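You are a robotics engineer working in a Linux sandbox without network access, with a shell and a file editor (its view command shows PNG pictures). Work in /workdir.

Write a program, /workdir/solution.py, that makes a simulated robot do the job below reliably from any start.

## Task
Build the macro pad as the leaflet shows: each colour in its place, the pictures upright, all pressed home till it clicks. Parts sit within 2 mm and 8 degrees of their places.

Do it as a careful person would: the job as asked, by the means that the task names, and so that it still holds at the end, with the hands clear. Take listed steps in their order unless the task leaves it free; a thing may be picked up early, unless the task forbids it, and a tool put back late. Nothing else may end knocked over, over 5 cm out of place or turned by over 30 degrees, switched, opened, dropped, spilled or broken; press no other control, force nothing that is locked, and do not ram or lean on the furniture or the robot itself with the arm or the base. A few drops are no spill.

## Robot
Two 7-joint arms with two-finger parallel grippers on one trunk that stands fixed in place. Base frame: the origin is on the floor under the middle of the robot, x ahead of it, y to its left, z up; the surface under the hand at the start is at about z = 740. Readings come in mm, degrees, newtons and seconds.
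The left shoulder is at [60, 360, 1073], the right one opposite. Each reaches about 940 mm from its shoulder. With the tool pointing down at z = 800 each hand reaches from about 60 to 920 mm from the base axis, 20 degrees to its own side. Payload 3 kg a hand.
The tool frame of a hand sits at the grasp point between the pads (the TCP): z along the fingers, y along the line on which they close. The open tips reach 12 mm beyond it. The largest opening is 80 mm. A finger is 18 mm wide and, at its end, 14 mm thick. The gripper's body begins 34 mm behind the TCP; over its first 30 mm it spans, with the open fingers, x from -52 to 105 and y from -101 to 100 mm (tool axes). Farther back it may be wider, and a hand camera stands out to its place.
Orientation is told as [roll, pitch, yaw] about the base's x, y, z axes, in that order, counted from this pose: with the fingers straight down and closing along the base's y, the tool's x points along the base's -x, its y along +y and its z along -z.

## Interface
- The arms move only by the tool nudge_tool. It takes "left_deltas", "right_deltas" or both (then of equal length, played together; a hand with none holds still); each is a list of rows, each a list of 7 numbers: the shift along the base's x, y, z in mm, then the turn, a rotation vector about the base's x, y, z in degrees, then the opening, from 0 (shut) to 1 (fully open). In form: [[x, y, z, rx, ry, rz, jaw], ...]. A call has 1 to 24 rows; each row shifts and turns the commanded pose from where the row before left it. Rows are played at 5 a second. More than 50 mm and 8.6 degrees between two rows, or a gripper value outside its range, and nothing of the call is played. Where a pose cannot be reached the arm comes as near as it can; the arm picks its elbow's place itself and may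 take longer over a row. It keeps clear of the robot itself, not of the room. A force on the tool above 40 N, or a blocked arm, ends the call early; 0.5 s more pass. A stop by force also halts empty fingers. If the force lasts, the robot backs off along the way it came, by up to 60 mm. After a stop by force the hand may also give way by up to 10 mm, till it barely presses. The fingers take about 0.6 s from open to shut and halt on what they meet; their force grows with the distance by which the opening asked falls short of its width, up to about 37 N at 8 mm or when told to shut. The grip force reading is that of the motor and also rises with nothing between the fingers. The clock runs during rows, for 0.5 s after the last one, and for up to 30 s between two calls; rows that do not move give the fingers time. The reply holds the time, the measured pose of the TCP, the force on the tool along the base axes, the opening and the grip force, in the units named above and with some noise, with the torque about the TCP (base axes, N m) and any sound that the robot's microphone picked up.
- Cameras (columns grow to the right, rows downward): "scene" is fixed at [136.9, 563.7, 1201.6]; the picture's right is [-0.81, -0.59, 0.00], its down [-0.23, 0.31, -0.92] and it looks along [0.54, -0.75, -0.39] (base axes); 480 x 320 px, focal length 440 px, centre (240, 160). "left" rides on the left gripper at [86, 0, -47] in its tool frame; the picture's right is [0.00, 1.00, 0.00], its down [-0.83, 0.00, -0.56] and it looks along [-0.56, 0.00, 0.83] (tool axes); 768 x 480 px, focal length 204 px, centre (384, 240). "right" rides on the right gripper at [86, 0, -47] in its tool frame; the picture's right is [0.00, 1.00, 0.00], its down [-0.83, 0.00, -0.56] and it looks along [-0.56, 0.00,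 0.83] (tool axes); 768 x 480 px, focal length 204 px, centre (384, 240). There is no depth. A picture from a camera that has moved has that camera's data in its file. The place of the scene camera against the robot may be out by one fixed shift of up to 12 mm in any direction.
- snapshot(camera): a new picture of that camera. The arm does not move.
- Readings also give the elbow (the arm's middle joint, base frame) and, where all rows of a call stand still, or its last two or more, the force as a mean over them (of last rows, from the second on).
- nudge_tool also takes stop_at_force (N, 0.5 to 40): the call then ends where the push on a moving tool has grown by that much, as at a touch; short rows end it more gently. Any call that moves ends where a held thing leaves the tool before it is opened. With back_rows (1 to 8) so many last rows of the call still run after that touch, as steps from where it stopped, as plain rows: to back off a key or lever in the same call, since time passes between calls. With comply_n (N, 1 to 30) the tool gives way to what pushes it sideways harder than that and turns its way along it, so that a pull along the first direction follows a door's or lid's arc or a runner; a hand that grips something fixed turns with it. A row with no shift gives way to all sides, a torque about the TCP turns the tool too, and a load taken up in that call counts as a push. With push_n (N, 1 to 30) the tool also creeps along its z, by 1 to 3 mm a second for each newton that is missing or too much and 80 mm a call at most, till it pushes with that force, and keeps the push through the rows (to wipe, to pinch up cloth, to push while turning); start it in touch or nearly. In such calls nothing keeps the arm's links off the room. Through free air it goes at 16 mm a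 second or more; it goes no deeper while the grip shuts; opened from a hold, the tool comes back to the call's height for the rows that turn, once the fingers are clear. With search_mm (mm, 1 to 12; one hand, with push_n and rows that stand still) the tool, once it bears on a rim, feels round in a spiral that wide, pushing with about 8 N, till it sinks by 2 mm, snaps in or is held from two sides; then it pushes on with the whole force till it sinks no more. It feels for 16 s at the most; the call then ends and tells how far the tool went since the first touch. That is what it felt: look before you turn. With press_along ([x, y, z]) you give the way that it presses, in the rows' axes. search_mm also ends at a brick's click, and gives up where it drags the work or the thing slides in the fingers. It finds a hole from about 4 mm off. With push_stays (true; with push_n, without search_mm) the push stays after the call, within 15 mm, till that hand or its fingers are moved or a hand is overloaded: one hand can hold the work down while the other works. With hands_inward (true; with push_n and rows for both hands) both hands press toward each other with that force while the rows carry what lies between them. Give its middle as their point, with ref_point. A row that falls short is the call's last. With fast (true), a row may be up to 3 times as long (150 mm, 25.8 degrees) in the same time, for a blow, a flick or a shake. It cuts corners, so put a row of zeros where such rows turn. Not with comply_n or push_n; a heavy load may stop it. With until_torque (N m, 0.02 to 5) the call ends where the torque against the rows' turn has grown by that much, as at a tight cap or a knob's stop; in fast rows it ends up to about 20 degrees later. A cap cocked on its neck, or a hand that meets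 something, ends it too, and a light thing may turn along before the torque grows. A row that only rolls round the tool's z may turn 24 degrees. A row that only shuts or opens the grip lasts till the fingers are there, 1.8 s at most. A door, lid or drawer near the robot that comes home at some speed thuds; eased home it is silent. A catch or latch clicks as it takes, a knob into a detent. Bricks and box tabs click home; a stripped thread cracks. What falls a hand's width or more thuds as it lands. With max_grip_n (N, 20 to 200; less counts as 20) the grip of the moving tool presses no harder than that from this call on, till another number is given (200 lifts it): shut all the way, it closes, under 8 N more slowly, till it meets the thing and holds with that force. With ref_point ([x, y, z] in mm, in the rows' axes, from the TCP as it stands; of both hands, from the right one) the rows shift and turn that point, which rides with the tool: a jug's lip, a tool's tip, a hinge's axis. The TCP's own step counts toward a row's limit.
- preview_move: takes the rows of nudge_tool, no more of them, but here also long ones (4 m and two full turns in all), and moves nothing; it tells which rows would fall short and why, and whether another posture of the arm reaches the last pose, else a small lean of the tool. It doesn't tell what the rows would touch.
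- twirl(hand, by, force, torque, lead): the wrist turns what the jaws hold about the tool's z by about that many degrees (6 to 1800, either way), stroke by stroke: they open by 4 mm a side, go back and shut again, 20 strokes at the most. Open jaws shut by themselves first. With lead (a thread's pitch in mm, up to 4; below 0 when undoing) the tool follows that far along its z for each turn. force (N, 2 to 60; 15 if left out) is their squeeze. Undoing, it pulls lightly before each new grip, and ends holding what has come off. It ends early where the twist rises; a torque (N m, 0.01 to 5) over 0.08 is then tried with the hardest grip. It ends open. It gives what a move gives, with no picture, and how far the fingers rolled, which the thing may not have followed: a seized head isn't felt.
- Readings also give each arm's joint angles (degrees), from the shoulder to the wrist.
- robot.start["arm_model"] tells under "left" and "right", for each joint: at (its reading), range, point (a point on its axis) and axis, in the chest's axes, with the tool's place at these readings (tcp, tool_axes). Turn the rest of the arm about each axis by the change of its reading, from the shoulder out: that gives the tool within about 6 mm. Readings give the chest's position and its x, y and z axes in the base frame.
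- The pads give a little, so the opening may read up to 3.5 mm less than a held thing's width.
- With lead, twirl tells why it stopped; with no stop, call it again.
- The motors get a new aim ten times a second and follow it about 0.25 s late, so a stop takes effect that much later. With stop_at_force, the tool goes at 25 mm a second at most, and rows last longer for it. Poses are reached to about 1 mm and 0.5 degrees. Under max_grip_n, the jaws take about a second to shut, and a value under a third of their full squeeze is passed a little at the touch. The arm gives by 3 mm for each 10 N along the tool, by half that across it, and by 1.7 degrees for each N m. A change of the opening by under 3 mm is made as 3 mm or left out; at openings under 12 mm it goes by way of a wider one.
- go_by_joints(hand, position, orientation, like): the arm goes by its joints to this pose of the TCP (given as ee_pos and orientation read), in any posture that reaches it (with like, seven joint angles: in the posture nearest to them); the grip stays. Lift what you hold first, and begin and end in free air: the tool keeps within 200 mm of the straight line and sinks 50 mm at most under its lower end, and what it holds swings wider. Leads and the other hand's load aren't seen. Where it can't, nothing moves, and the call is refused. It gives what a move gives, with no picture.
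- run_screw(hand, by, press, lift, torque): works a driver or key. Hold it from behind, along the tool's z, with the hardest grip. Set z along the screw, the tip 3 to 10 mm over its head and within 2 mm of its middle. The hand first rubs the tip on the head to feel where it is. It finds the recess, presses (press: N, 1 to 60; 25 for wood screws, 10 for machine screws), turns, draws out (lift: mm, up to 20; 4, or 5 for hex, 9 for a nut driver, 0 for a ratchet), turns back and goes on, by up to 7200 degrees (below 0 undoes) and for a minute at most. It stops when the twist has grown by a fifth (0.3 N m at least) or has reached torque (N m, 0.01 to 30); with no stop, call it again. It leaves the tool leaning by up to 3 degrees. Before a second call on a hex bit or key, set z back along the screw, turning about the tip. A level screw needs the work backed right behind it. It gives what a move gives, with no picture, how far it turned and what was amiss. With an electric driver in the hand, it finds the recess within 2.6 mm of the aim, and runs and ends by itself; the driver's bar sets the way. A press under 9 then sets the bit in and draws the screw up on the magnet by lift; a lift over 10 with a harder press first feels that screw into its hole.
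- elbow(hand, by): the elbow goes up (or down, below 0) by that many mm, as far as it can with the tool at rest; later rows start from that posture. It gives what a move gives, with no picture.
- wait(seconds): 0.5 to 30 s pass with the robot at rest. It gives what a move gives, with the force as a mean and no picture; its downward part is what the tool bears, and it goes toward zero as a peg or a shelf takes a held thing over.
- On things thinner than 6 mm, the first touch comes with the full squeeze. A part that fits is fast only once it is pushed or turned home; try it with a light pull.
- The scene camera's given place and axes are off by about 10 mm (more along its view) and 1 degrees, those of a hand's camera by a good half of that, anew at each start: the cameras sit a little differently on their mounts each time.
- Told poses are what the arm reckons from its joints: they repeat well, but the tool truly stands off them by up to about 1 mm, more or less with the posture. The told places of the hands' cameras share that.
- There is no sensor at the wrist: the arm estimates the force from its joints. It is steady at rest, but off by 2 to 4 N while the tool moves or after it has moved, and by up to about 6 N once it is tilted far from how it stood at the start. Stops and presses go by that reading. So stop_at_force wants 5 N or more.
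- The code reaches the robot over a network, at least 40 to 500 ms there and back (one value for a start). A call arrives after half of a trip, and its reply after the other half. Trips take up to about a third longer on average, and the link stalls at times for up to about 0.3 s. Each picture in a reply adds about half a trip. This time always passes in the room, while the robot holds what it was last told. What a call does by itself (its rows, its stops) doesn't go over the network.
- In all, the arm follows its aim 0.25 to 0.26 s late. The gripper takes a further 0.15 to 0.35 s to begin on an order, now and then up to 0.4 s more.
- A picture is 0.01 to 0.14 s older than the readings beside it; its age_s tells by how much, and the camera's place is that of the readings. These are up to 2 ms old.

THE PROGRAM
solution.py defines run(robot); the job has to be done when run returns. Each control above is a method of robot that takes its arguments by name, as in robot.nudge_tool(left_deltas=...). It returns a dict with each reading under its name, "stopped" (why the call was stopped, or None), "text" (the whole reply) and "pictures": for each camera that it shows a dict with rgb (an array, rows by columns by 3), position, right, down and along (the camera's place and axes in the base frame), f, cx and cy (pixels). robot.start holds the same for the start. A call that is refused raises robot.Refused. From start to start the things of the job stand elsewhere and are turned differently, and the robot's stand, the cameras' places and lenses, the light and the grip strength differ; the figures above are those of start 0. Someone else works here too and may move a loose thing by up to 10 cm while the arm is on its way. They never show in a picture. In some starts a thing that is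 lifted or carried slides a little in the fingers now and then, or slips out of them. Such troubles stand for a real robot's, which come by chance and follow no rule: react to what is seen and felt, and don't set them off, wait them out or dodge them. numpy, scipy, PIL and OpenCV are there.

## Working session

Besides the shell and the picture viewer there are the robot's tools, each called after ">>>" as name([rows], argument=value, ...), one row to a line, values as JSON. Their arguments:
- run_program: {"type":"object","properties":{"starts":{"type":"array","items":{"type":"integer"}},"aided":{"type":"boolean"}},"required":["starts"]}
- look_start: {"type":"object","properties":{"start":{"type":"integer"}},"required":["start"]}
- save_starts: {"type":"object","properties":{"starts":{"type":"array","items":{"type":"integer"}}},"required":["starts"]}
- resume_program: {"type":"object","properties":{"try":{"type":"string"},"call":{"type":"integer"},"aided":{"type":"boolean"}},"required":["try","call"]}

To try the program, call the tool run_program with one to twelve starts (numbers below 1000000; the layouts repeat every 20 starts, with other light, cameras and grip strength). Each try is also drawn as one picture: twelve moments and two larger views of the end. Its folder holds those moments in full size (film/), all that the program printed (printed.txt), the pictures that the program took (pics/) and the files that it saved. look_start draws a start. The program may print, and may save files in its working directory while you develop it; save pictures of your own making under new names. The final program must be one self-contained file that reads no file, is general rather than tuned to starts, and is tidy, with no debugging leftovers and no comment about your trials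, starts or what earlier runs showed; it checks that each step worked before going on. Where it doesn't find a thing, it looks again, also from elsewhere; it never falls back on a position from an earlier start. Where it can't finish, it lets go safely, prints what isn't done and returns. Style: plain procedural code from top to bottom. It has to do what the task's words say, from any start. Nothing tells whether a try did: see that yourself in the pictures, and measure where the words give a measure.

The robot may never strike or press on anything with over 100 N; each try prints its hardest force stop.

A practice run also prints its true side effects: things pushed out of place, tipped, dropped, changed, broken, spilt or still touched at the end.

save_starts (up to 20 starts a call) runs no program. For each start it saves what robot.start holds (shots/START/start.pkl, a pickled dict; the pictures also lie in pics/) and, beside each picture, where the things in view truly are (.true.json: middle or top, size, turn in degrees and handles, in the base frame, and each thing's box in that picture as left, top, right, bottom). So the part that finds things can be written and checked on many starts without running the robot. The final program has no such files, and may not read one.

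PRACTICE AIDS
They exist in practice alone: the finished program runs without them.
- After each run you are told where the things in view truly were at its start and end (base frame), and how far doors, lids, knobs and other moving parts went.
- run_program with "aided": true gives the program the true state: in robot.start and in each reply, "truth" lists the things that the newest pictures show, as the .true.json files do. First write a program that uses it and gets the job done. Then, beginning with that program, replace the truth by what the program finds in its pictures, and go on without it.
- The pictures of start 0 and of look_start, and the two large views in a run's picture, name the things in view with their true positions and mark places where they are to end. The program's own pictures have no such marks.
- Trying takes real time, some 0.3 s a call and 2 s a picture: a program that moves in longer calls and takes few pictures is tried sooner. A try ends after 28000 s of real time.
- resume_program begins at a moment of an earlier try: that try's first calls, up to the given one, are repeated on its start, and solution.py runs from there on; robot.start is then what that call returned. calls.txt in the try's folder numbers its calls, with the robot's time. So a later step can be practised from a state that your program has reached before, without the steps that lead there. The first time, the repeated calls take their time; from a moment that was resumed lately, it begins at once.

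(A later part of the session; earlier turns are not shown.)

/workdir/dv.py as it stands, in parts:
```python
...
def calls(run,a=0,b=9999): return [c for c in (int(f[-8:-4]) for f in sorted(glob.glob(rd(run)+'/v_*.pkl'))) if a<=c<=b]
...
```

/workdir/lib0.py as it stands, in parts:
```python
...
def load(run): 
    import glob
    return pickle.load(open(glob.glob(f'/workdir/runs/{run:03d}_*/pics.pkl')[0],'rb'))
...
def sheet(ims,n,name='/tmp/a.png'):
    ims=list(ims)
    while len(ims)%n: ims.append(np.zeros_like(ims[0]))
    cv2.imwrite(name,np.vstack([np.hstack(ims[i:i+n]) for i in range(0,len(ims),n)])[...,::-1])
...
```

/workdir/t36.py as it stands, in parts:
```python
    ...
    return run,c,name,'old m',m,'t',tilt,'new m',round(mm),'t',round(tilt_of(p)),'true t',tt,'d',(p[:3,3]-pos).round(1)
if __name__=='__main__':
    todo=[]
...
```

>>> run_program(starts=[100,107,114,118,119])

```text
start 100: the program ran to its end; ended at 1809 s after 969 calls; force stops 0; side effects: none; picture: runs/044_start100/film.png
truly, at the start (base frame, mm): circuit board middle [603.0, 165.0, 775.0], turned -90.0 degrees; switch plate middle [701.0, 165.0, 761.0], turned -90.0 degrees; volume knob middle [742.0, -139.0, 756.0], turned -19.0 degrees; red switch middle [563.0, -165.0, 757.0], turned 165.0 degrees; orange play keycap middle [584.0, -202.0, 753.0], turned 4.0 degrees; yellow switch middle [800.0, -29.0, 749.0], turned -85.0 degrees; teal camera keycap middle [642.0, 72.0, 753.0], turned 77.0 degrees; blue switch middle [673.0, -130.0, 757.0], turned -170.0 degrees; white bell keycap middle [797.0, -269.0, 745.0], turned 103.0 degrees; green switch middle [651.0, -168.0, 756.0], turned -110.0 degrees; red microphone keycap middle [617.0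, -292.0, 753.0], turned 161.0 degrees; white switch middle [527.0, -301.0, 748.0], turned -85.0 degrees; pink heart keycap middle [538.0, 4.0, 751.0], turned -56.0 degrees; purple switch middle [782.0, -142.0, 749.0], turned -37.0 degrees; black flash keycap middle [565.0, -127.0, 753.0], turned -10.0 degrees; macro pad base middle [630.0, -30.0, 760.0], turned -90.0 degrees
truly, at the end (base frame, mm): circuit board middle [629.0, -30.0, 777.0], turned -90.0 degrees; switch plate middle [629.0, -30.0, 768.0], turned -90.0 degrees; volume knob middle [629.0, -76.0, 785.0], turned -30.0 degrees; red switch middle [644.0, 16.0, 772.0], turned -180.0 degrees; orange play keycap middle [644.0, 16.0, 782.0], turned -90.0 degrees; yellow switch middle [644.0, -14.0, 772.0], turned 0.0 degrees; teal camera keycap middle [644.0, -14.0, 782.0], turned -90.0 degrees; blue switch middle [644.0, -44.0, 772.0], turned -180.0 degrees; white bell keycap middle [644.0, -44.0, 782.0], turned -91.0 degrees; green switch middle [614.0, 16.0, 772.0], turned 0.0 degrees; red microphone keycap middle [614.0, 16.0, 782.0], turned -90.0 degrees; white switch middle [614.0, -14.0, 772.0], turned -179.0 degrees; pink heart keycap middle [614.0, -14.0, 782.0], turned -90.0 degrees; purple switch middle [614.0, -44.0, 772.0], turned 180.0 degrees; black flash keycap middle [614.0, -44.0, 782.0], turned -90.0 degrees; teal t-shirt middle [680.0, 720.0, 742.0], its own corners (two of the hem, then the upper outer ends) [[312.0, 969.0, 742.0], [313.0, 471.0, 742.0], [862.0, 358.0, 741.0], [861.0, 1083.0, 741.0]], the middle of its top edge [993.0, 720.0, 742.0], 100% lying open
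The macro pad is built, with every part pressed home.

start 107: the program ran to its end; ended at 1976 s after 965 calls; force stops 0; side effects: none; picture: runs/044_start107/film.png
truly, at the start (base frame, mm): circuit board middle [553.0, 115.0, 775.0], turned -90.0 degrees; switch plate middle [651.0, 115.0, 761.0], turned -90.0 degrees; volume knob middle [710.0, -234.0, 756.0], turned -99.0 degrees; red switch middle [485.0, -193.0, 749.0], turned -10.0 degrees; orange play keycap middle [529.0, -267.0, 753.0], turned 116.0 degrees; yellow switch middle [748.0, -187.0, 749.0], turned 24.0 degrees; teal camera keycap middle [475.0, -295.0, 745.0], turned 174.0 degrees; blue switch middle [706.0, -336.0, 757.0], turned 102.0 degrees; white bell keycap middle [470.0, -118.0, 745.0], turned -4.0 degrees; green switch middle [563.0, -337.0, 757.0], turned 9.0 degrees; red microphone keycap middle [598.0, 40.0, 753.0], turned 87.0 degrees; white switch middle [745.0, -329.0, 749.0], turned -166.0 degrees; pink heart keycap middle [496.0, 63.0, 753.0], turned 2.0 degrees; purple switch middle [675.0, -183.0, 756.0], turned 106.0 degrees; black flash keycap middle [484.0, -84.0, 745.0], turned -81.0 degrees; macro pad base middle [580.0, -80.0, 760.0], turned -90.0 degrees
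truly, at the end (base frame, mm): circuit board middle [579.0, -79.0, 777.0], turned -90.0 degrees; switch plate middle [580.0, -80.0, 768.0], turned -90.0 degrees; volume knob middle [579.0, -125.0, 785.0], turned -142.0 degrees; red switch middle [595.0, -34.0, 772.0], turned -90.0 degrees; orange play keycap middle [595.0, -34.0, 782.0], turned -90.0 degrees; yellow switch middle [595.0, -64.0, 772.0], turned 90.0 degrees; teal camera keycap middle [595.0, -64.0, 782.0], turned -90.0 degrees; blue switch middle [595.0, -94.0, 772.0], turned 90.0 degrees; white bell keycap middle [595.0, -94.0, 782.0], turned -90.0 degrees; red microphone keycap middle [565.0, -34.0, 782.0], turned -90.0 degrees; pink heart keycap middle [565.0, -64.0, 782.0], turned -90.0 degrees; purple switch middle [565.0, -94.0, 772.0], turned -179.0 degrees; black flash keycap middle [565.0, -94.0, 782.0], turned -90.0 degrees; teal t-shirt middle [630.0, 670.0, 742.0], its own corners (two of the hem, then the upper outer ends) [[263.0, 919.0, 742.0], [263.0, 421.0, 742.0], [812.0, 308.0, 741.0], [811.0, 1033.0, 741.0]], the middle of its top edge [943.0, 670.0, 742.0], 100% lying open; blue lead middle [770.0, -861.0, 743.0]
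The macro pad is built, with every part pressed home.

start 114: the program ran to its end; ended at 1667 s after 918 calls; force stops 0; side effects: none; picture: runs/044_start114/film.png
truly, at the start (base frame, mm): circuit board middle [553.0, 215.0, 775.0], turned -90.0 degrees; switch plate middle [651.0, 215.0, 761.0], turned -90.0 degrees; volume knob middle [713.0, 153.0, 756.0], turned 122.0 degrees; red switch middle [534.0, -107.0, 757.0], turned 13.0 degrees; orange play keycap middle [544.0, -147.0, 753.0], turned 0.0 degrees; yellow switch middle [649.0, 55.0, 757.0], turned 98.0 degrees; teal camera keycap middle [506.0, -12.0, 753.0], turned -131.0 degrees; blue switch middle [697.0, -241.0, 757.0], turned -48.0 degrees; white bell keycap middle [504.0, -49.0, 753.0], turned 156.0 degrees; green switch middle [673.0, -206.0, 760.0], turned -90.0 degrees; red microphone keycap middle [477.0, -193.0, 745.0], turned 84.0 degrees; white switch middle [519.0, -232.0, 757.0], turned 121.0 degrees; pink heart keycap middle [499.0, -148.0, 753.0], turned 83.0 degrees; purple switch middle [729.0, -184.0, 749.0], turned -95.0 degrees; black flash keycap middle [481.0, 48.0, 745.0], turned -56.0 degrees; macro pad base middle [580.0, 20.0, 760.0], turned -90.0 degrees
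truly, at the end (base frame, mm): circuit board middle [579.0, 20.0, 777.0], turned -90.0 degrees; switch plate middle [579.0, 20.0, 768.0], turned -90.0 degrees; volume knob middle [579.0, -26.0, 785.0], turned 136.0 degrees; orange play keycap middle [594.0, 66.0, 782.0], turned -90.0 degrees; yellow switch middle [594.0, 36.0, 772.0], turned 91.0 degrees; teal camera keycap middle [594.0, 36.0, 782.0], turned -90.0 degrees; blue switch middle [594.0, 6.0, 772.0], turned -90.0 degrees; white bell keycap middle [594.0, 6.0, 782.0], turned -90.0 degrees; red microphone keycap middle [564.0, 66.0, 782.0], turned -89.0 degrees; pink heart keycap middle [564.0, 36.0, 782.0], turned -90.0 degrees; purple switch middle [564.0, 6.0, 772.0], turned -90.0 degrees; black flash keycap middle [564.0, 6.0, 782.0], turned -90.0 degrees; teal t-shirt middle [630.0, 770.0, 742.0], its own corners (two of the hem, then the upper outer ends) [[262.0, 1019.0, 742.0], [263.0, 521.0, 742.0], [812.0, 408.0, 741.0], [811.0, 1133.0, 741.0]], the middle of its top edge [943.0, 770.0, 742.0], 100% lying open; blue lead middle [770.0, -761.0, 743.0]; blue plug middle [874.0, -735.0, 747.0], turned -90.0 degrees; blue plug middle [874.0, -787.0, 747.0], turned -90.0 degrees
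The macro pad is built, with every part pressed home.

start 118: the program ran to its end; ended at 1973 s after 1051 calls; force stops 0; side effects: none; picture: runs/044_start118/film.png
truly, at the start (base frame, mm): circuit board middle [603.0, 215.0, 775.0], turned -90.0 degrees; switch plate middle [701.0, 215.0, 761.0], turned -90.0 degrees; volume knob middle [780.0, -167.0, 748.0], turned -18.0 degrees; red switch middle [530.0, -42.0, 749.0], turned -7.0 degrees; orange play keycap middle [694.0, -230.0, 753.0], turned -84.0 degrees; yellow switch middle [755.0, -110.0, 757.0], turned -94.0 degrees; teal camera keycap middle [644.0, 163.0, 753.0], turned 4.0 degrees; blue switch middle [551.0, 34.0, 757.0], turned 141.0 degrees; white bell keycap middle [589.0, -205.0, 753.0], turned 178.0 degrees; green switch middle [614.0, -152.0, 757.0], turned -19.0 degrees; red microphone keycap middle [536.0, -121.0, 750.0], turned 149.0 degrees; white switch middle [637.0, -118.0, 757.0], turned -84.0 degrees; pink heart keycap middle [533.0, 150.0, 745.0], turned -90.0 degrees; purple switch middle [729.0, 88.0, 757.0], turned 108.0 degrees; black flash keycap middle [532.0, -219.0, 749.0], turned -26.0 degrees; macro pad base middle [630.0, 20.0, 760.0], turned -90.0 degrees
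truly, at the end (base frame, mm): circuit board middle [630.0, 20.0, 777.0], turned -90.0 degrees; switch plate middle [630.0, 20.0, 768.0], turned -90.0 degrees; volume knob middle [780.0, -167.0, 748.0], turned -18.0 degrees; red switch middle [530.0, -42.0, 749.0], turned -7.0 degrees; orange play keycap middle [694.0, -230.0, 753.0], turned -84.0 degrees; teal camera keycap middle [644.0, 163.0, 753.0], turned 4.0 degrees; blue switch middle [645.0, 6.0, 772.0], turned -180.0 degrees; white bell keycap middle [589.0, -205.0, 753.0], turned 178.0 degrees; green switch middle [614.0, -152.0, 757.0], turned -19.0 degrees; red microphone keycap middle [536.0, -121.0, 750.0], turned 149.0 degrees; white switch middle [637.0, -118.0, 757.0], turned -84.0 degrees; pink heart keycap middle [533.0, 150.0, 745.0], turned -90.0 degrees; purple switch middle [615.0, 6.0, 772.0], turned 90.0 degrees; black flash keycap middle [532.0, -219.0, 749.0], turned -26.0 degrees; teal t-shirt middle [680.0, 770.0, 742.0], its own corners (two of the hem, then the upper outer ends) [[312.0, 1019.0, 742.0], [313.0, 521.0, 742.0], [862.0, 408.0, 741.0], [861.0, 1133.0, 741.0]], the middle of its top edge [993.0, 770.0, 742.0], 100% lying open; blue lead middle [820.0, -761.0, 743.0]
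Not done: yellow switch, white switch, red switch, green switch, white bell keycap, black flash keycap, teal camera keycap, pink heart keycap, orange play keycap, red microphone keycap, volume knob

start 119: the program ran to its end; ended at 1515 s after 894 calls; force stops 0; side effects: none; picture: runs/044_start119/film.png
truly, at the start (base frame, mm): circuit board middle [553.0, 215.0, 775.0], turned -90.0 degrees; switch plate middle [651.0, 215.0, 761.0], turned -90.0 degrees; volume knob middle [731.0, -98.0, 751.0], turned -95.0 degrees; red switch middle [538.0, -182.0, 757.0], turned 129.0 degrees; orange play keycap middle [500.0, 42.0, 753.0], turned 136.0 degrees; yellow switch middle [643.0, 67.0, 757.0], turned -64.0 degrees; teal camera keycap middle [563.0, -242.0, 753.0], turned 91.0 degrees; blue switch middle [627.0, -110.0, 760.0], turned -90.0 degrees; white bell keycap middle [476.0, -127.0, 745.0], turned -40.0 degrees; green switch middle [743.0, -237.0, 749.0], turned 28.0 degrees; red microphone keycap middle [481.0, -21.0, 745.0], turned -93.0 degrees; white switch middle [500.0, -57.0, 757.0], turned 68.0 degrees; pink heart keycap middle [527.0, -233.0, 753.0], turned 168.0 degrees; purple switch middle [725.0, 22.0, 749.0], turned 155.0 degrees; black flash keycap middle [488.0, 111.0, 751.0], turned 70.0 degrees; macro pad base middle [580.0, 20.0, 760.0], turned -90.0 degrees
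truly, at the end (base frame, mm): circuit board middle [579.0, 20.0, 777.0], turned -90.0 degrees; switch plate middle [580.0, 20.0, 768.0], turned -90.0 degrees; volume knob middle [579.0, -26.0, 785.0], turned 31.0 degrees; red switch middle [595.0, 66.0, 772.0], turned 90.0 degrees; orange play keycap middle [595.0, 66.0, 782.0], turned -89.0 degrees; yellow switch middle [595.0, 36.0, 772.0], turned -1.0 degrees; teal camera keycap middle [595.0, 36.0, 782.0], turned -90.0 degrees; blue switch middle [595.0, 6.0, 772.0], turned -90.0 degrees; white bell keycap middle [595.0, 6.0, 782.0], turned -90.0 degrees; green switch middle [565.0, 66.0, 772.0], turned 0.0 degrees; red microphone keycap middle [565.0, 66.0, 782.0], turned -91.0 degrees; white switch middle [565.0, 36.0, 772.0], turned 90.0 degrees; pink heart keycap middle [565.0, 36.0, 782.0], turned -89.0 degrees; purple switch middle [565.0, 6.0, 772.0], turned 0.0 degrees; black flash keycap middle [565.0, 6.0, 782.0], turned -90.0 degrees; teal t-shirt middle [630.0, 770.0, 742.0], its own corners (two of the hem, then the upper outer ends) [[262.0, 1019.0, 742.0], [263.0, 521.0, 742.0], [812.0, 408.0, 741.0], [811.0, 1133.0, 741.0]], the middle of its top edge [943.0, 770.0, 742.0], 100% lying open
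The macro pad is built, with every part pressed home.
```

View /workdir/runs/044_start118/film.png

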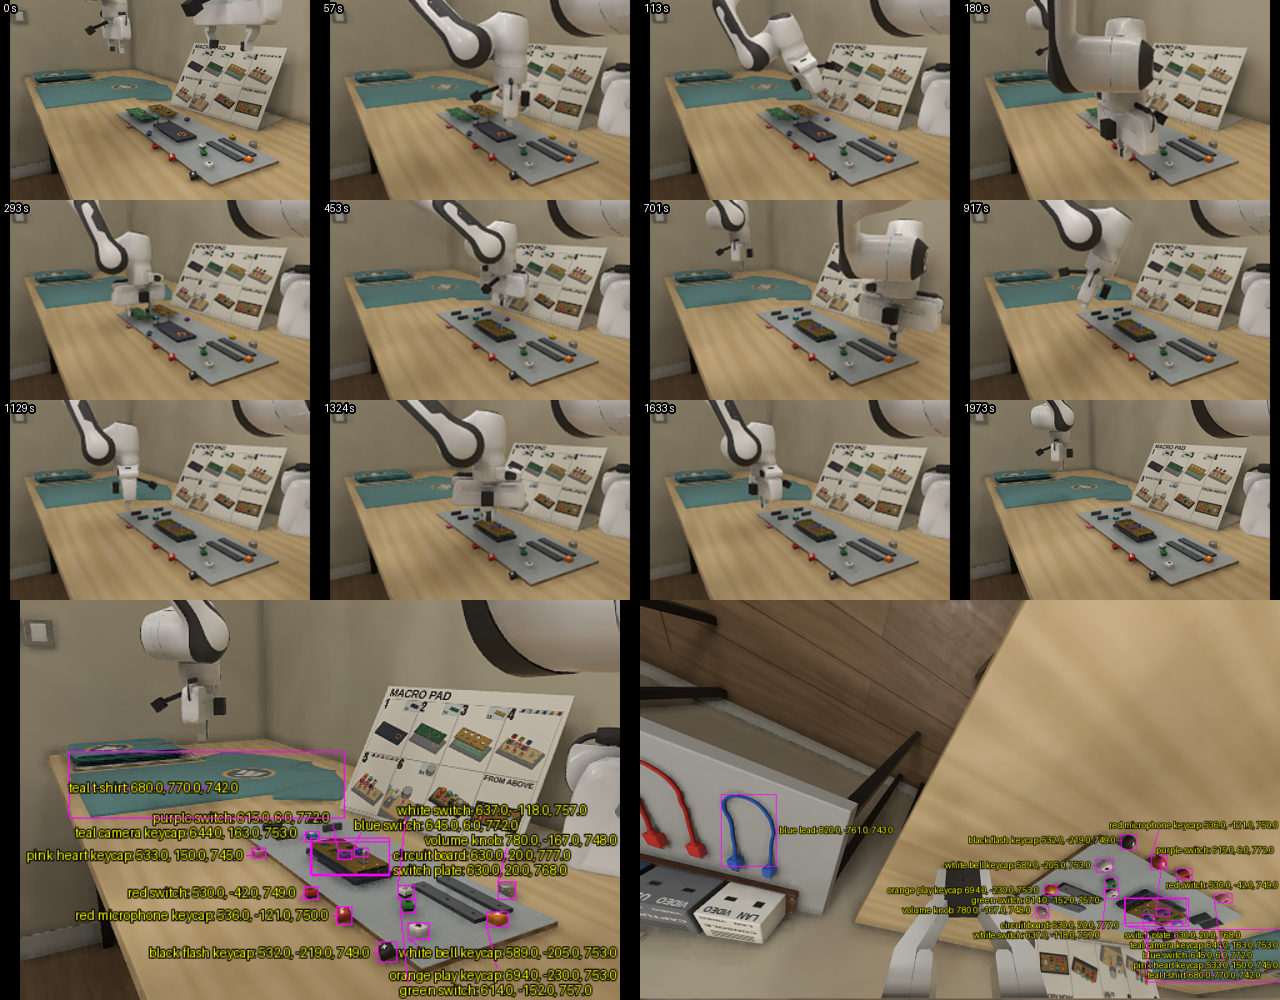

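```bash
cd /workdir && ls runs/044_start118 && ls runs/044_start118/pics | wc -l && head -5 runs/044_start118/calls.txt | cut -c1-300 && grep -n -i -E "left the|thud|snap" runs/044_start118/calls.txt | grep -v snapshot | head -20 | cut -c1-250; cat dev.py; cat dv.py
```

```text
calls.txt
film
film.png
pics
printed.txt
solution.py
852
1 6.5 s nudge_tool
2 10.6 s nudge_tool
3 13.0 s nudge_tool
4 13.2 s snapshot
5 18.0 s nudge_tool
"""development wrapper: logging, truth comparison, state saving"""
import os,time,pickle,traceback,json
os.environ['OMP_NUM_THREADS']='1';os.environ['OPENBLAS_NUM_THREADS']='1'
import numpy as np, cv2
import sol
from sol import *
np.set_printoptions(suppress=True,linewidth=200,precision=1)
S=SimpleNamespace(verbose=0,fmax=0,fails=0,calls=0,truth={},job=None,log=None,pics=0,t0=time.time(),views=[])
def log(*a):
    t=S.job.reply['time'] if S.job else 0
    S.log.write(f'{S.calls:4d} {t:5.0f} '+' '.join(str(x) for x in a).replace('np.float64','').replace('np.float32','')+'\n'); S.log.flush()
class Spy:
    def __init__(s,r): s.r=r; s.start=r.start; s.Refused=r.Refused
    def __getattr__(s,n):
        f=getattr(s.r,n)
        def g(**k):
            out=f(**k); S.calls+=1
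            if n=='snapshot':
                S.pics+=1
                for t in out.get('truth') or []: S.truth[t['name']]=t
            if n!='snapshot': S.fmax=max(S.fmax,out[S.job.hand+'_contact_force'][2])
            if S.verbose and n!='snapshot': log('      .',np.round(out[S.job.hand+'_ee_pos'],1),np.round(out[S.job.hand+'_orientation'],1),'F',np.round(out[S.job.hand+'_contact_force'],1),'w',out[S.job.hand+'_gripper_width'],out['text'].split('\n')[-1][:100] if S.verbose>1 else '')
            if out.get('stopped'): log('   STOP',out['stopped'][:18]+out['stopped'][30:90].replace('the force on the tool changed by as much as was asked','touch'),np.round(out[S.job.hand+'_contact_force'],1),np.round(out[S.job.hand+'_ee_pos'],1))
            for l in out['text'].split('\n'):
                if 'heard' in l: log('   ',l[:80],np.round(out[S.job.hand+'_contact_force'],1),np.round(out[S.job.hand+'_ee_pos'],1))
            return out
        return g
def ps(T): return 'None' if T is None else f'{T[:3,3].round(1)} h{heading_of(T):.1f} t{tilt_of(T):.0f}'
def tr(part,T=None):
    t=S.truth.get({'base':'macro pad base'}.get(part.name,part.name)); T=part.pose if T is None else T
    if not t or T is None: return ''
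    c=apply(T,(part.shape.corners.max(0)+part.shape.corners.min(0))/2)
    return f"| err {(c-t['centre']).round(1)} yaw {t['yaw']} tilt {t['tilt']}"
def pl(p):
    if p is None: return 'None'
    w=p.way
    return f'{p.hand} rpy{angles(p.hand,p.pick).round()} at{p.pick[:3,3].round(1)} jaw{p.jaw:.0f} cost{p.cost:.1f} '+(f'DIRECT spin{w.spin} d{w.depth} s{w.slide}' if w else f'ASIDE pitch{p.pitch}')
def after(name,fn):
    f=getattr(sol,name)
    def g(*a,**k):
        r=f(*a,**k); m=fn(r,*a,**k)
        if m: log(name,m)
        return r
    setattr(sol,name,g)
def before(name,fn):
    f=getattr(sol,name)
    def g(*a,**k):
        m=fn(*a,**k)
        if m: log(name,m)
        return f(*a,**k)
    setattr(sol,name,g)
def save(job,part):
    r=job.robot; job.robot=None; sh=[(t,t.shape) for t in job.parts+[job.mat,job.base]]; rep=job.reply
    for t,_ in sh: t.shape=None
    job.reply=None
    pickle.dump(job,open(f'state_{S.calls}.pkl','wb'))
    for t,s in sh: t.shape=s
    job.robot=r; job.reply=rep
    return f'==== {part.name} (cpu {time.process_time():.0f}, pics {S.pics})'
def keep(v,job):
    S.views.append({'call':S.calls,'pose':v.pose,'tool':v.tool,'focal':v.focal,'centre':v.centre,'grey':job.eyes[job.hand].grey,'hand':job.hand,'jaw':opening(job),'rgb':np.uint8(np.round(v.image*job.eyes[job.hand].grey))})
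    pickle.dump(S.views.pop(),open(f'v_{S.calls:04d}.pkl','wb'))
def hook():
    after('picture',keep)
    after('find_base',lambda r,job,*a:f'{r} {job.hand} {ps(job.base.pose)} {tr(job.base)}')
    after('calibrate',lambda r,job:f'{r} {job.hand} mount {job.eyes[job.hand].mount[:3,3]} grey {job.eyes[job.hand].grey} {ps(job.base.pose)} {tr(job.base)}')
    after('locate_pad',lambda r,job,v:f'{r} {ps(job.base.pose)} {tr(job.base)}')
    after('fit_flat',lambda r,t,*a:f'{t.name} {ps(r[0])} s{r[1]:.2f}')
    after('fit_part',lambda r,t,*a:setattr(S,'merit',r[1]))
    after('find_leaflet',lambda r,*a:ps(r))
    after('recognise',lambda r,job,v,near:f'at {near.round()} '+('None' if r is None else f'{r[1].name} m{r[0]:.0f} {ps(r[2])} {tr(r[1],r[2])}'))
    after('survey',lambda r,job,*a,**k:'missing '+str([p.name for p in job.parts if p.pose is None]))
    after('examine',lambda r,job,p,h:f'{r} {p.name} {ps(p.pose)} on_place {on_place(job,p)} off {(inv(job.base.pose@p.place)@p.pose)[:3,3] if distance(job.base.pose@p.place,p.pose)<12 else ""} {tr(p)} m{getattr(S,"merit",0):.0f}')
    after('read_flash',lambda r,job,p:f'{p.legible} {ps(p.pose)} {tr(p)}')
    after('look',lambda r,job,t,*a,**k:'' if r else f'NO VIEW {t}')
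    after('travel',lambda r,job,g:'' if r or job.reply['stopped'] else f'FAILED {angles(job.hand,g).round()} off {distance(g,sol.tool(job)):.0f} {angle(g,sol.tool(job)):.0f} {np.int32(job.reply[job.hand+"_joint angles"])}')
    after('twisted',lambda r,job:r and str(np.int32(job.reply[job.hand+"_joint angles"])))
    after('plan_for',lambda r,job,p:'' if r else 'NONE')
    before('handle',lambda job,p,plan:f'{p.name} {pl(plan)}')
    after('take',lambda r,job,p,plan:f'{job.load is not None} w{opening(job):.1f}')
    after('set_jaw',lambda r,job,w:f'{opening(job)}' if w==0 and opening(job)>1 else '')
    def inhand(job,p,plan):
        S.goalz=(job.base.pose@p.place@shift(z=KINDS[p.kind].proud)@inv(job.held))[2,3]
    before('put_in_place',inhand)
    def held_log(r,job,g):
        if job.load is not None and S.truth:
            job.robot.snapshot(camera=job.hand); log('put_in_place',tr(job.load,sol.tool(job)@job.held))
    after('travel',held_log)
    after('put_in_place',lambda r,job,p,*a:'NOT-SEATED' if job.load is not None else '')
    before('survey',lambda job,*a,**k:'start')
    before('let_go',lambda job,*a:f"dz {sol.tool(job)[2,3]-getattr(S,'goalz',0):.1f} {ps(sol.tool(job))} w{opening(job):.1f} F{np.round(job.reply[job.hand+'_contact_force'],1)}")
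    after('press',lambda r,job,p:f'{r} Fmax {S.fmax}'); before('press',lambda job,p:setattr(S,'fmax',0))
    before('install',save)
    def bail(r,job,p):
        S.fails=0 if r else S.fails+1
        if S.fails>=3: raise RuntimeError('press fails')
    after('press',bail)
def start(robot):
    S.log=open('log.txt','w'); hook(); robot=Spy(robot); job=S.job=new_job(robot)
    if robot.start['time']>1:
        path=open('/workdir/resume.txt').read().strip(); S.calls=int(path.split('_')[-1][:-4])
        old=pickle.load(open(path,'rb'))
        for t in old.parts+[old.mat,old.base]: t.shape=model(t.kind,t.symbol); t.stock=getattr(t,'stock',t.pose)
        old.robot=robot; old.reply=robot.start; job=S.job=SimpleNamespace(**{**vars(job),**vars(old)})
        sol.prepare=lambda job:True
    sol.new_job=lambda robot:job
    if os.path.exists('/workdir/patch.py'): exec(open('/workdir/patch.py').read(),globals())
    return robot,job
def run(robot):
    robot,job=start(robot)
    try: sol.run(robot)
    except Exception: log(traceback.format_exc()); print(traceback.format_exc()[-600:])
    log('END cpu',round(time.process_time()),'real',round(time.time()-S.t0))
import glob,pickle,cv2,numpy as np
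from sol import *
from lib0 import sheet
np.set_printoptions(suppress=True,linewidth=200,precision=1)
def rd(run): return sorted(glob.glob(f'/workdir/runs/{run}*'))[-1]
def vw(run,call):
    v=pickle.load(open(f'{rd(run)}/v_{call:04d}.pkl','rb')); v=SimpleNamespace(**v); v.image=np.float32(v.rgb/v.grey); v.free=np.ones((480,768),np.float32); return v
def calls(run,a=0,b=9999): return [c for c in (int(f[-8:-4]) for f in sorted(glob.glob(rd(run)+'/v_*.pkl'))) if a<=c<=b]
def state(run,call):
    j=pickle.load(open(f'{rd(run)}/state_{call}.pkl','rb'))
    for t in j.parts+[j.mat,j.base]: t.shape=model(t.kind,t.symbol); t.stock=getattr(t,'stock',t.pose)
    return SimpleNamespace(**{**vars(new_job(SimpleNamespace(start={}))),**vars(j)})
def crop(v,P,half=14,size=380,draw=None):
    o=v.pose[:3,3]; a=unit(np.array(P,float)-o); r=np.cross(a,[0,0,1]) if abs(a[2])<.97 else -v.pose[:3,0]
    r=unit(r-a*(r@a)); d=np.cross(a,r); g=(np.arange(size)-size/2+.5)*2*half/size
    im=cv2.remap(v.rgb,np.float32(project(v,np.array(P,float)+g[None,:,None]*r+g[:,None,None]*d)),None,cv2.INTER_CUBIC)
    if draw is not None:
        q=draw-o; q=q*(norm(P-o)/(q@a))[:,None]
        for x,y in np.c_[q@r,q@d]*size/2/half+size/2: cv2.circle(im,(int(x),int(y)),1,(255,0,0),-1)
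    return im
```

```bash
cd /workdir && awk '$2>620 && $2<790' runs/044_start118/calls.txt | awk '{printf "%s:%s:%s ", $1,$2,substr($4,1,1)}'; echo; ls runs/044_start118/pics | sed -n '1,6p;200,206p'; cat runs/044_start118/pics/$(ls runs/044_start118/pics | grep json | sed -n 100p); ls runs/044_start118/film; cat lib0.py | head -40
```

```text
351:620.1:n 352:620.3:s 353:623.9:n 354:624.1:s 355:625.9:n 356:626.1:s 357:628.0:n 358:628.2:s 359:629.9:n 360:630.1:s 361:632.8:n 362:633.0:s 363:635.0:n 364:635.2:s 365:637.4:n 366:637.5:s 367:639.5:n 368:639.7:s 369:642.8:n 370:643.0:s 371:644.9:n 372:645.1:s 373:650.1:n 374:650.2:s 375:652.2:n 376:652.4:s 377:655.2:n 378:655.4:s 379:657.4:n 380:657.5:s 381:663.4:n 382:663.6:s 383:665.3:n 384:665.5:s 385:669.5:n 386:669.6:s 387:671.4:n 388:671.5:s 389:676.0:n 390:676.1:s 391:677.9:n 392:678.0:s 393:682.6:n 394:682.8:s 395:684.5:n 396:684.7:s 397:688.3:n 398:688.4:s 399:690.4:n 400:690.5:s 401:696.5:n 402:701.2:n 403:701.4:s 404:703.3:n 405:703.5:s 406:711.6:n 407:716.7:n 408:716.8:s 409:718.8:n 410:718.9:s 411:725.1:n 412:730.6:n 413:730.7:s 414:732.8:n 415:732.9:s 416:737.6:n 417:737.8:s 418:739.7:n 419:739.9:s 420:747.1:n 421:752.6:n 422:754.4:n 423:754.6:s 424:756.5:n 425:756.7:s 426:763.5:n 427:763.7:s 428:765.5:n 429:765.6:s 430:768.5:n 431:768.6:s 432:770.6:n 433:770.8:s 434:776.6:n 435:780.1:n 436:780.2:s 437:782.0:n 438:782.1:s 439:788.0:n 
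000_left.json
000_left.png
000_right.json
000_right.png
000_scene.json
000_scene.png
124_right.png
126_right.json
126_right.png
129_right.json
129_right.png
131_right.json
131_right.png
{"position": [629.2, -244.5, 848.0], "right": [-0.0047, -1.0, 0.001], "down": [-0.8273, 0.0044, 0.5617], "along": [-0.5617, 0.0018, -0.8273], "f": 203.7, "cx": 384.0, "cy": 240.0, "age_s": 0.028}00_0s.png
01_57s.png
02_113s.png
03_180s.png
04_293s.png
05_453s.png
06_701s.png
07_917s.png
08_1129s.png
09_1324s.png
10_1633s.png
11_1973s.png
import numpy as np, json, pickle
from scipy.spatial.transform import Rotation as Rot
R0=np.diag([-1.,1,-1])
def tool_R(rpy): return Rot.from_euler('xyz',rpy,degrees=True).as_matrix()@R0
def ray(pic,u,v):
    d=np.array(pic['along'])+np.array(pic['right'])*(u-pic['cx'])/pic['f']+np.array(pic['down'])*(v-pic['cy'])/pic['f']
    return np.array(pic['position']),d
def on_z(pic,u,v,z):
    o,d=ray(pic,u,v); return o+d*(z-o[2])/d[2]
def proj(pic,P):
    q=np.array(P,float)-np.array(pic['position']); z=q@np.array(pic['along'])
    return np.stack([pic['cx']+pic['f']*(q@np.array(pic['right']))/z,pic['cy']+pic['f']*(q@np.array(pic['down']))/z],-1)
def tri(obs):
    A=np.zeros((3,3));b=np.zeros(3)
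    for pic,u,v in obs:
        o,d=ray(pic,u,v); d=d/np.linalg.norm(d); M=np.eye(3)-np.outer(d,d); A+=M;b+=M@o
    return np.linalg.solve(A,b)
import cv2
def load(run): 
    import glob
    return pickle.load(open(glob.glob(f'/workdir/runs/{run:03d}_*/pics.pkl')[0],'rb'))
def crop(pic,P,half=14,size=380):
    """virtual camera looking straight at P, upright"""
    o=np.array(pic['position']); a=np.array(P,float)-o; D=np.linalg.norm(a); a/=D
    r=np.cross(a,[0,0,1]) if abs(a[2])<.97 else -np.array(pic['right'])
    r=r-a*(r@a); r/=np.linalg.norm(r); d=np.cross(a,r)
    g=(np.arange(size)-size/2+.5)*2*half/size
    Q=np.array(P,float)+g[None,:,None]*r+g[:,None,None]*d
    uv=(proj(pic,Q)-.5).astype(np.float32)
    return cv2.remap(pic['rgb'],uv[...,0],uv[...,1],cv2.INTER_CUBIC)
def sheet(ims,n,name='/tmp/a.png'):
    ims=list(ims)
    while len(ims)%n: ims.append(np.zeros_like(ims[0]))
    cv2.imwrite(name,np.vstack([np.hstack(ims[i:i+n]) for i in range(0,len(ims),n)])[...,::-1])
def ortho(pic,c,z,hx,hy,s=6):
    """top view: right=-y, down=-x"""
    ys=c[1]+hy-(np.arange(int(2*hy*s))+.5)/s; xs=c[0]+hx-(np.arange(int(2*hx*s))+.5)/s
    Q=np.stack(np.broadcast_arrays(xs[:,None],ys[None,:],z),-1)
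    uv=(proj(pic,Q)-.5).astype(np.float32)
    return cv2.remap(pic['rgb'],uv[...,0],uv[...,1],cv2.INTER_CUBIC)
```

```bash
cd /workdir && cat > t39.py <<'E'
import sys,glob,json,cv2,numpy as np
from lib0 import *
def pics(run):
    out={}
    for f in sorted(glob.glob(f'/workdir/runs/{run}/pics/*.json')):
        n=int(f.split('/')[-1].split('_')[0]); p=json.load(open(f)); p['file']=f[:-4]+'png'; out[n]=p
    return out
def rgb(p): p['rgb']=cv2.imread(p['file'])[...,::-1].copy(); return p
if __name__=='__main__':
    P=pics(sys.argv[1]); t={int(l.split()[0]):l.split()[1] for l in open(f'/workdir/runs/{sys.argv[1]}/calls.txt') if l[0].isdigit()}
    print(' '.join(f"{n}/{t.get(n)}{p['file'].split('_')[-1][0]}{np.int32(p['position']).tolist()}".replace(' ','') for n,p in P.items() if int(sys.argv[2])<=n<=int(sys.argv[3])))
E
python3 t39.py 044_start118 255 345
```

```text
256/457.3l[603,35,869] 258/461.9l[683,34,869] 274/488.2l[683,36,869] 276/492.1l[603,35,869] 287/512.6l[683,30,853] 290/518.5l[658,105,852] 292/522.5l[583,44,869] 294/526.4l[583,-35,868] 309/554.6l[583,44,868] 311/556.9l[584,-36,869] 325/579.1r[782,-152,852] 327/581.7r[787,-71,852] 329/584.2r[686,6,869] 331/589.7r[605,5,869]
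```

```bash
cd /workdir && awk '$1>=324 && $1<=352' runs/044_start118/calls.txt | tr '\n' ';'; echo; python3 t39.py 044_start118 340 470; python3 - <<'E'
from t39 import *
P=pics('044_start118')
ims=[cv2.resize(rgb(P[n])['rgb'],(640,400)) for n in (325,327,329,331)]
sheet(ims,2)
E
```

```text
324 579.0 s nudge_tool;325 579.1 s snapshot;326 581.5 s nudge_tool;327 581.7 s snapshot;328 584.0 s nudge_tool;329 584.2 s snapshot;330 588.7 s nudge_tool;331 589.7 s nudge_tool;332 592.4 s nudge_tool;333 592.6 s snapshot;334 594.6 s nudge_tool;335 594.8 s snapshot;336 597.3 s nudge_tool;337 597.5 s snapshot;338 599.4 s nudge_tool;339 599.6 s snapshot;340 602.1 s nudge_tool;341 602.3 s snapshot;342 607.8 s nudge_tool;343 608.9 s nudge_tool;344 609.0 s snapshot;345 611.5 s nudge_tool;346 611.6 s snapshot;347 614.1 s nudge_tool;348 614.3 s snapshot;349 618.0 s nudge_tool;350 618.2 s snapshot;351 620.1 s nudge_tool;352 620.3 s snapshot;
346/611.6r[604,4,868] 348/614.3r[685,5,868] 350/618.2r[614,76,869] 352/620.3r[613,-4,868] 355/625.9r[435,-233,924] 358/628.2r[535,-233,925] 360/630.1r[436,-52,924] 362/633.0r[534,-53,924] 364/635.2r[635,-232,924] 367/639.5r[634,-53,925] 369/642.8r[734,-233,924] 371/644.9r[735,-52,924] 375/652.2l[433,276,925] 378/655.4l[534,275,924] 380/657.5l[433,94,925] 382/663.6l[534,95,925] 384/665.5l[634,275,923] 387/671.4l[632,95,924] 389/676.0l[732,275,924] 391/677.9l[733,95,924] 393/682.6l[652,97,872] 395/684.5l[688,27,871] 397/688.3l[654,-30,872] 399/690.4l[687,41,872] 402/701.2l[685,42,872] 404/703.3l[637,-20,871] 406/711.6l[636,63,872] 408/716.8l[649,-16,871] 410/718.9l[689,56,871] 412/730.6l[652,127,872] 414/732.8l[677,26,872] 416/737.6l[671,-54,871] 418/739.7l[662,66,872] 420/747.1l[611,129,871] 422/754.4l[605,37,872] 424/756.5l[663,-16,872] 427/763.7l[650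,-91,871] 429/765.6l[690,-22,872] 431/768.6l[661,-26,872] 433/770.8l[615,-92,871] 435/780.1l[615,146,847] 437/782.0l[647,219,847] 439/788.0l[736,227,847] 441/790.4l[722,149,848] 443/792.3l[641,218,848] 445/802.2l[629,298,848] 449/805.4r[814,-177,847] 451/813.7r[787,-99,847] 454/819.7l[736,290,848] 456/824.9l[727,211,847] 459/831.4r[818,-212,847] 461/833.3r[790,-136,848] 463/839.4r[760,-166,847] 466/845.9r[790,-242,848] 470/855.4l[351,104,814]
```

View /tmp/a.png

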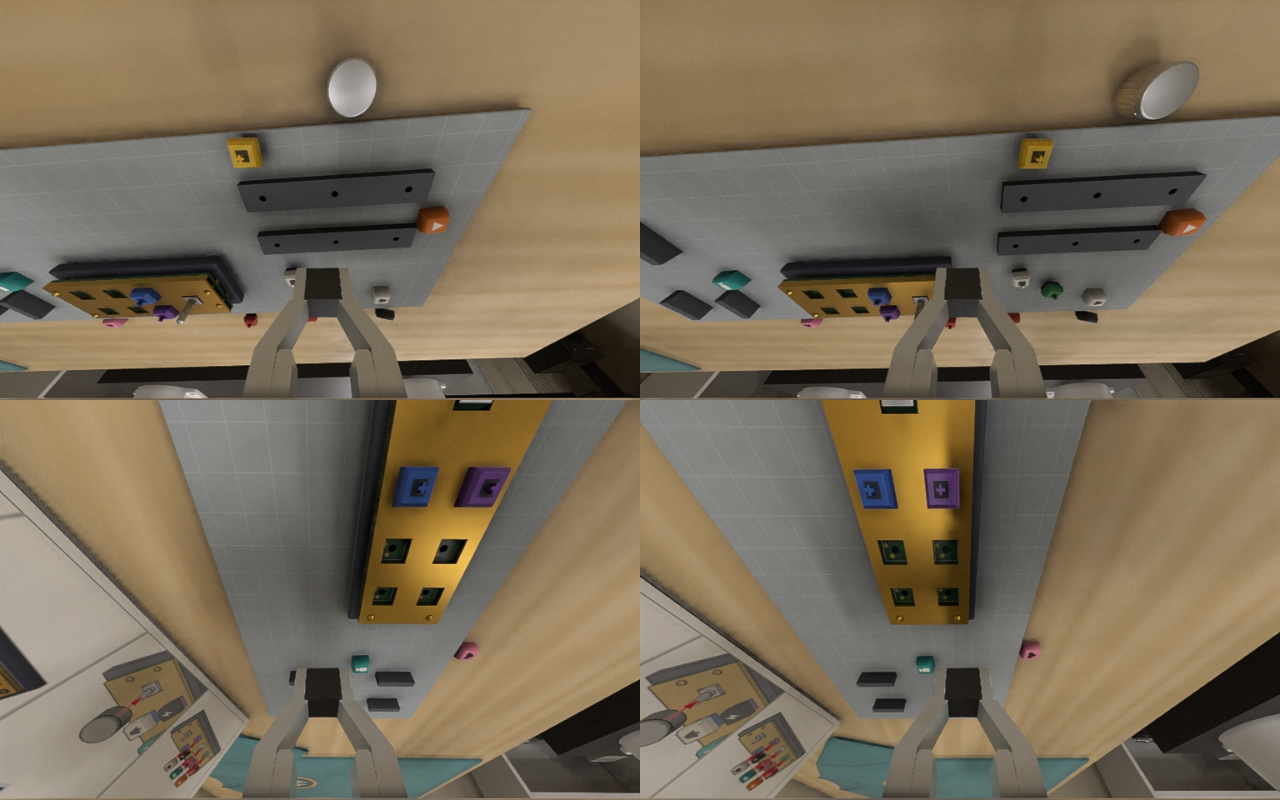

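```bash
cd /workdir && awk '$1>=296 && $1<=324' runs/044_start118/calls.txt | tr '\n' ';'; echo; python3 - <<'E'
from t39 import *
P=pics('044_start118')
ims=[cv2.resize(rgb(P[n])['rgb'],(640,400)) for n in (346,348,350,352,364,367)]
sheet(ims,2)
E
```

```text
296 530.0 s nudge_tool;297 531.7 s nudge_tool;298 535.1 s nudge_tool;299 537.0 s nudge_tool;300 539.9 s nudge_tool;301 541.5 s nudge_tool;302 543.0 s nudge_tool;303 544.9 s nudge_tool;304 546.5 s nudge_tool;305 546.7 s snapshot;306 548.6 s nudge_tool;307 548.8 s snapshot;308 554.5 s nudge_tool;309 554.6 s snapshot;310 556.6 s nudge_tool;311 556.9 s snapshot;312 559.7 s nudge_tool;313 562.5 s nudge_tool;314 562.7 s snapshot;315 564.6 s nudge_tool;316 564.8 s snapshot;317 567.3 s nudge_tool;318 567.5 s snapshot;319 569.5 s nudge_tool;320 569.6 s snapshot;321 572.2 s nudge_tool;322 572.3 s snapshot;323 577.9 s nudge_tool;324 579.0 s nudge_tool;
```

View /tmp/a.png

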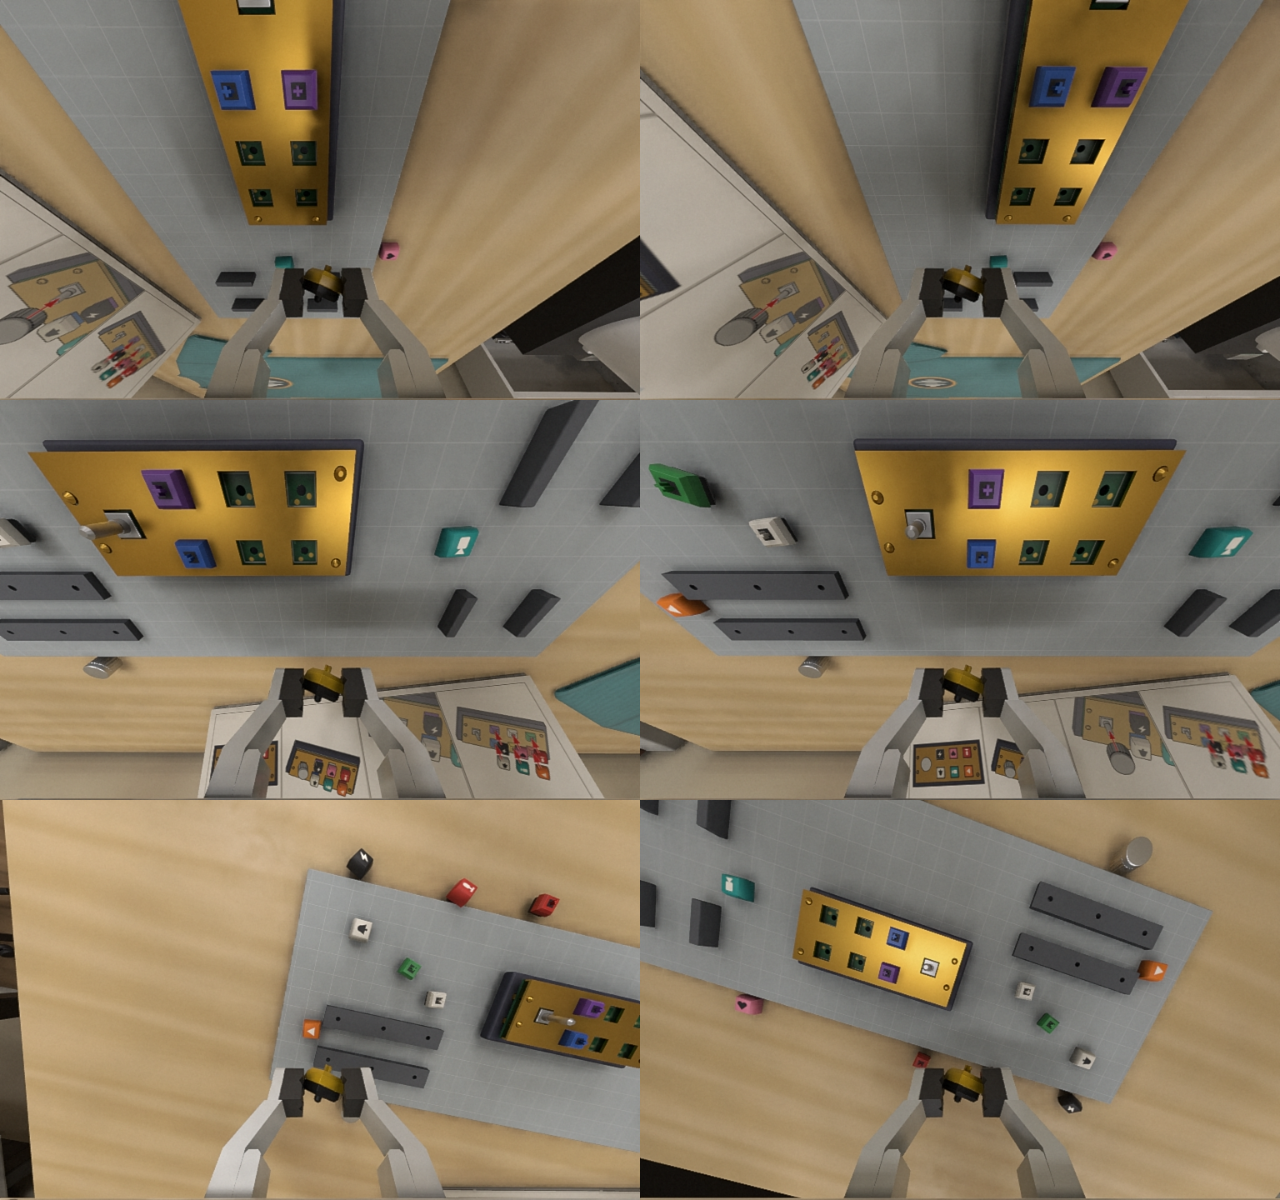

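```bash
cd /workdir && python3 - <<'E'
from t39 import *
P=pics('044_start118')
L=[l.split() for l in open('runs/044_start118/calls.txt') if l[0].isdigit()]
snaps=[int(l[0]) for l in L if l[3]=='snapshot']
ns=[n for n in P if n>0]
print(len(snaps),len(ns))
m=dict(zip(ns,snaps))
print([(n,m[n]) for n in ns if 305<=n<=360])
print(';'.join(' '.join(l[:2])+l[3][0] for l in L if 278<=int(l[0])<=312))
E
cat runs/044_start118/printed.txt; tail -3 runs/044_start118/calls.txt
```

```text
423 423
[(309, 400), (311, 403), (325, 405), (327, 408), (329, 410), (331, 413), (346, 415), (348, 417), (350, 419), (352, 423), (355, 425), (358, 427), (360, 429)]
278 495.2n;279 496.7n;280 498.1n;281 499.6n;282 501.3n;283 505.5n;284 510.3n;285 510.5s;286 512.5n;287 512.6s;288 516.5n;289 516.7s;290 518.5n;291 518.6s;292 522.5n;293 524.7n;294 526.4n;295 528.0n;296 530.0n;297 531.7n;298 535.1n;299 537.0n;300 539.9n;301 541.5n;302 543.0n;303 544.9n;304 546.5n;305 546.7s;306 548.6n;307 548.8s;308 554.5n;309 554.6s;310 556.6n;311 556.9s;312 559.7n
Not done: yellow switch, white switch, red switch, green switch, white bell keycap, black flash keycap, teal camera keycap, pink heart keycap, orange play keycap, red microphone keycap, volume knob
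1049 1963.1 s snapshot
1050 1971.7 s nudge_tool
1051 1972.6 s nudge_tool
```

```bash
cd /workdir && python3 - <<'E'
from t39 import *
P=pics('044_start118')
L=[l.split() for l in open('runs/044_start118/calls.txt') if l[0].isdigit()]
snaps=[int(l[0]) for l in L if l[3]=='snapshot']
ns=sorted(n for n in P if n>0)
m=dict(zip(ns,snaps))
print([(n,m[n]) for n in ns if 305<=n<=360])
E
```

```text
[(309, 270), (311, 272), (325, 285), (327, 287), (329, 289), (331, 291), (346, 305), (348, 307), (350, 309), (352, 311), (355, 314), (358, 316), (360, 318)]
```

```bash
cd /workdir && cat > probe.py <<'E'
def run(robot):
    r=robot.start
    print(r['text'][:900])
    s=robot.snapshot(camera='right')
    for t in s.get('truth') or []:
        if 'yellow' in t['name']: print({k:t[k] for k in ('name','centre','yaw','tilt') if k in t})
E
cp probe.py solution.py
```

```text
(no output)
```

>>> resume_program(try="044_start118", call=300, aided=true)

```text
start 118: the program ran to its end; ended at 540 s after 1 calls; force stops 0; side effects: macro switch1 is still touched; picture: runs/045_start118/film.png
truly, at the start (base frame, mm): circuit board middle [603.0, 215.0, 775.0], turned -90.0 degrees; switch plate middle [701.0, 215.0, 761.0], turned -90.0 degrees; volume knob middle [780.0, -167.0, 748.0], turned -18.0 degrees; red switch middle [530.0, -42.0, 749.0], turned -7.0 degrees; orange play keycap middle [694.0, -230.0, 753.0], turned -84.0 degrees; yellow switch middle [755.0, -110.0, 757.0], turned -94.0 degrees; teal camera keycap middle [644.0, 163.0, 753.0], turned 4.0 degrees; blue switch middle [551.0, 34.0, 757.0], turned 141.0 degrees; white bell keycap middle [589.0, -205.0, 753.0], turned 178.0 degrees; green switch middle [614.0, -152.0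, 757.0], turned -19.0 degrees; red microphone keycap middle [536.0, -121.0, 750.0], turned 149.0 degrees; white switch middle [637.0, -118.0, 757.0], turned -84.0 degrees; pink heart keycap middle [533.0, 150.0, 745.0], turned -90.0 degrees; purple switch middle [729.0, 88.0, 757.0], turned 108.0 degrees; black flash keycap middle [532.0, -219.0, 749.0], turned -26.0 degrees; macro pad base middle [630.0, 20.0, 760.0], turned -90.0 degrees
truly, at the end (base frame, mm): circuit board middle [630.0, 20.0, 777.0], turned -90.0 degrees; switch plate middle [630.0, 20.0, 768.0], turned -90.0 degrees; volume knob middle [780.0, -167.0, 748.0], turned -18.0 degrees; red switch middle [530.0, -42.0, 749.0], turned -7.0 degrees; orange play keycap middle [694.0, -230.0, 753.0], turned -84.0 degrees; yellow switch middle [644.0, 36.0, 776.0], turned -180.0 degrees; teal camera keycap middle [644.0, 163.0, 753.0], turned 4.0 degrees; blue switch middle [645.0, 6.0, 772.0], turned -180.0 degrees; white bell keycap middle [589.0, -205.0, 753.0], turned 178.0 degrees; green switch middle [614.0, -152.0, 757.0], turned -19.0 degrees; red microphone keycap middle [536.0, -121.0, 750.0], turned 149.0 degrees; white switch middle [637.0, -118.0, 757.0], turned -84.0 degrees; pink heart keycap middle [533.0, 150.0, 745.0], turned -90.0 degrees; purple switch middle [615.0, 6.0, 772.0], turned 90.0 degrees; black flash keycap middle [532.0, -219.0, 749.0], turned -26.0 degrees; macro pad base middle [630.0, 20.0, 760.0], turned -90.0 degrees
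time: 539.9
left_ee_pos: [560.0, 520.0, 899.5]
left_orientation: [-0.3, -0.1, -30.2]
left_contact_force: [0.5, 1.6, -0.6]
left_mean force: [0.49, 1.59, -0.55]
left_ft_torque: [-0.14, 0.26, 0.15]
left_gripper_width: 0.0
left_finger_force: 30.1
left_joint angles: [-1.2, 11.8, -16.4, 132.2, 5.9, 36.8, -52.2]
left_elbow: [202.0, 385.9, 1366.0]
right_ee_pos: [643.5, 36.8, 783.8]
right_orientation: [0.2, 0.1, 90.3]
right_contact_force: [-0.9, -0.4, -1.0]
right_mean force: [-0.84, -0.4, -1.04]
right_ft_torque: [0.2, 0.06, 0.33]
right_gripper_width: 14.6
right_finger_force: 19.5
right_joint angles: [12.5, 54.2, 26.9, 85.6, -29.8, 47.6, -40.1]
right_elbow: [344.1, -259.1, 1198.1]
right joints allow a turn about the tool's z of: [200.0, -180.0]
chest position: [-0.1, -0.1, 1073.1]
chest axes: [[1.0, 0.0, 0.0], [0.0, 1.0, 0.0], [0.0, 0.0, 1.0]]
{'name': 'yellow switch', 'centre': [644.0, 36.0, 776.0], 'yaw': -180.0, 'tilt': 11}
```

```bash
cd /workdir && cat > probe.py <<'E'
import numpy as np
def show(robot,r,tag):
    s=robot.snapshot(camera='right')
    t=[(t['centre'],t['yaw'],t['tilt']) for t in s.get('truth') or [] if 'yellow' in t['name']]
    print(tag,r['right_ee_pos'],r['right_contact_force'],r['right_gripper_width'],r['right_finger_force'],r.get('stopped'),t,[l for l in r['text'].split('\n') if ':' not in l[:25] or 'heard' in l])
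def run(robot):
    r=robot.start; show(robot,r,'start'); j=20/80
    r=robot.nudge_tool(right_deltas=[[0,0,0,0,0,0,j]]*3,max_grip_n=20); show(robot,r,'open')
    for k in range(3):
        r=robot.nudge_tool(right_deltas=[[0,0,4/3,0,0,0,j]]*2+[[0,0,0,0,0,0,j]]); show(robot,r,'up')
    r=robot.nudge_tool(right_deltas=[[0,0,8,0,0,0,j]]*3+[[0,0,0,0,0,0,j]]*2); show(robot,r,'up')
E
cp probe.py solution.py
```

```text
(no output)
```

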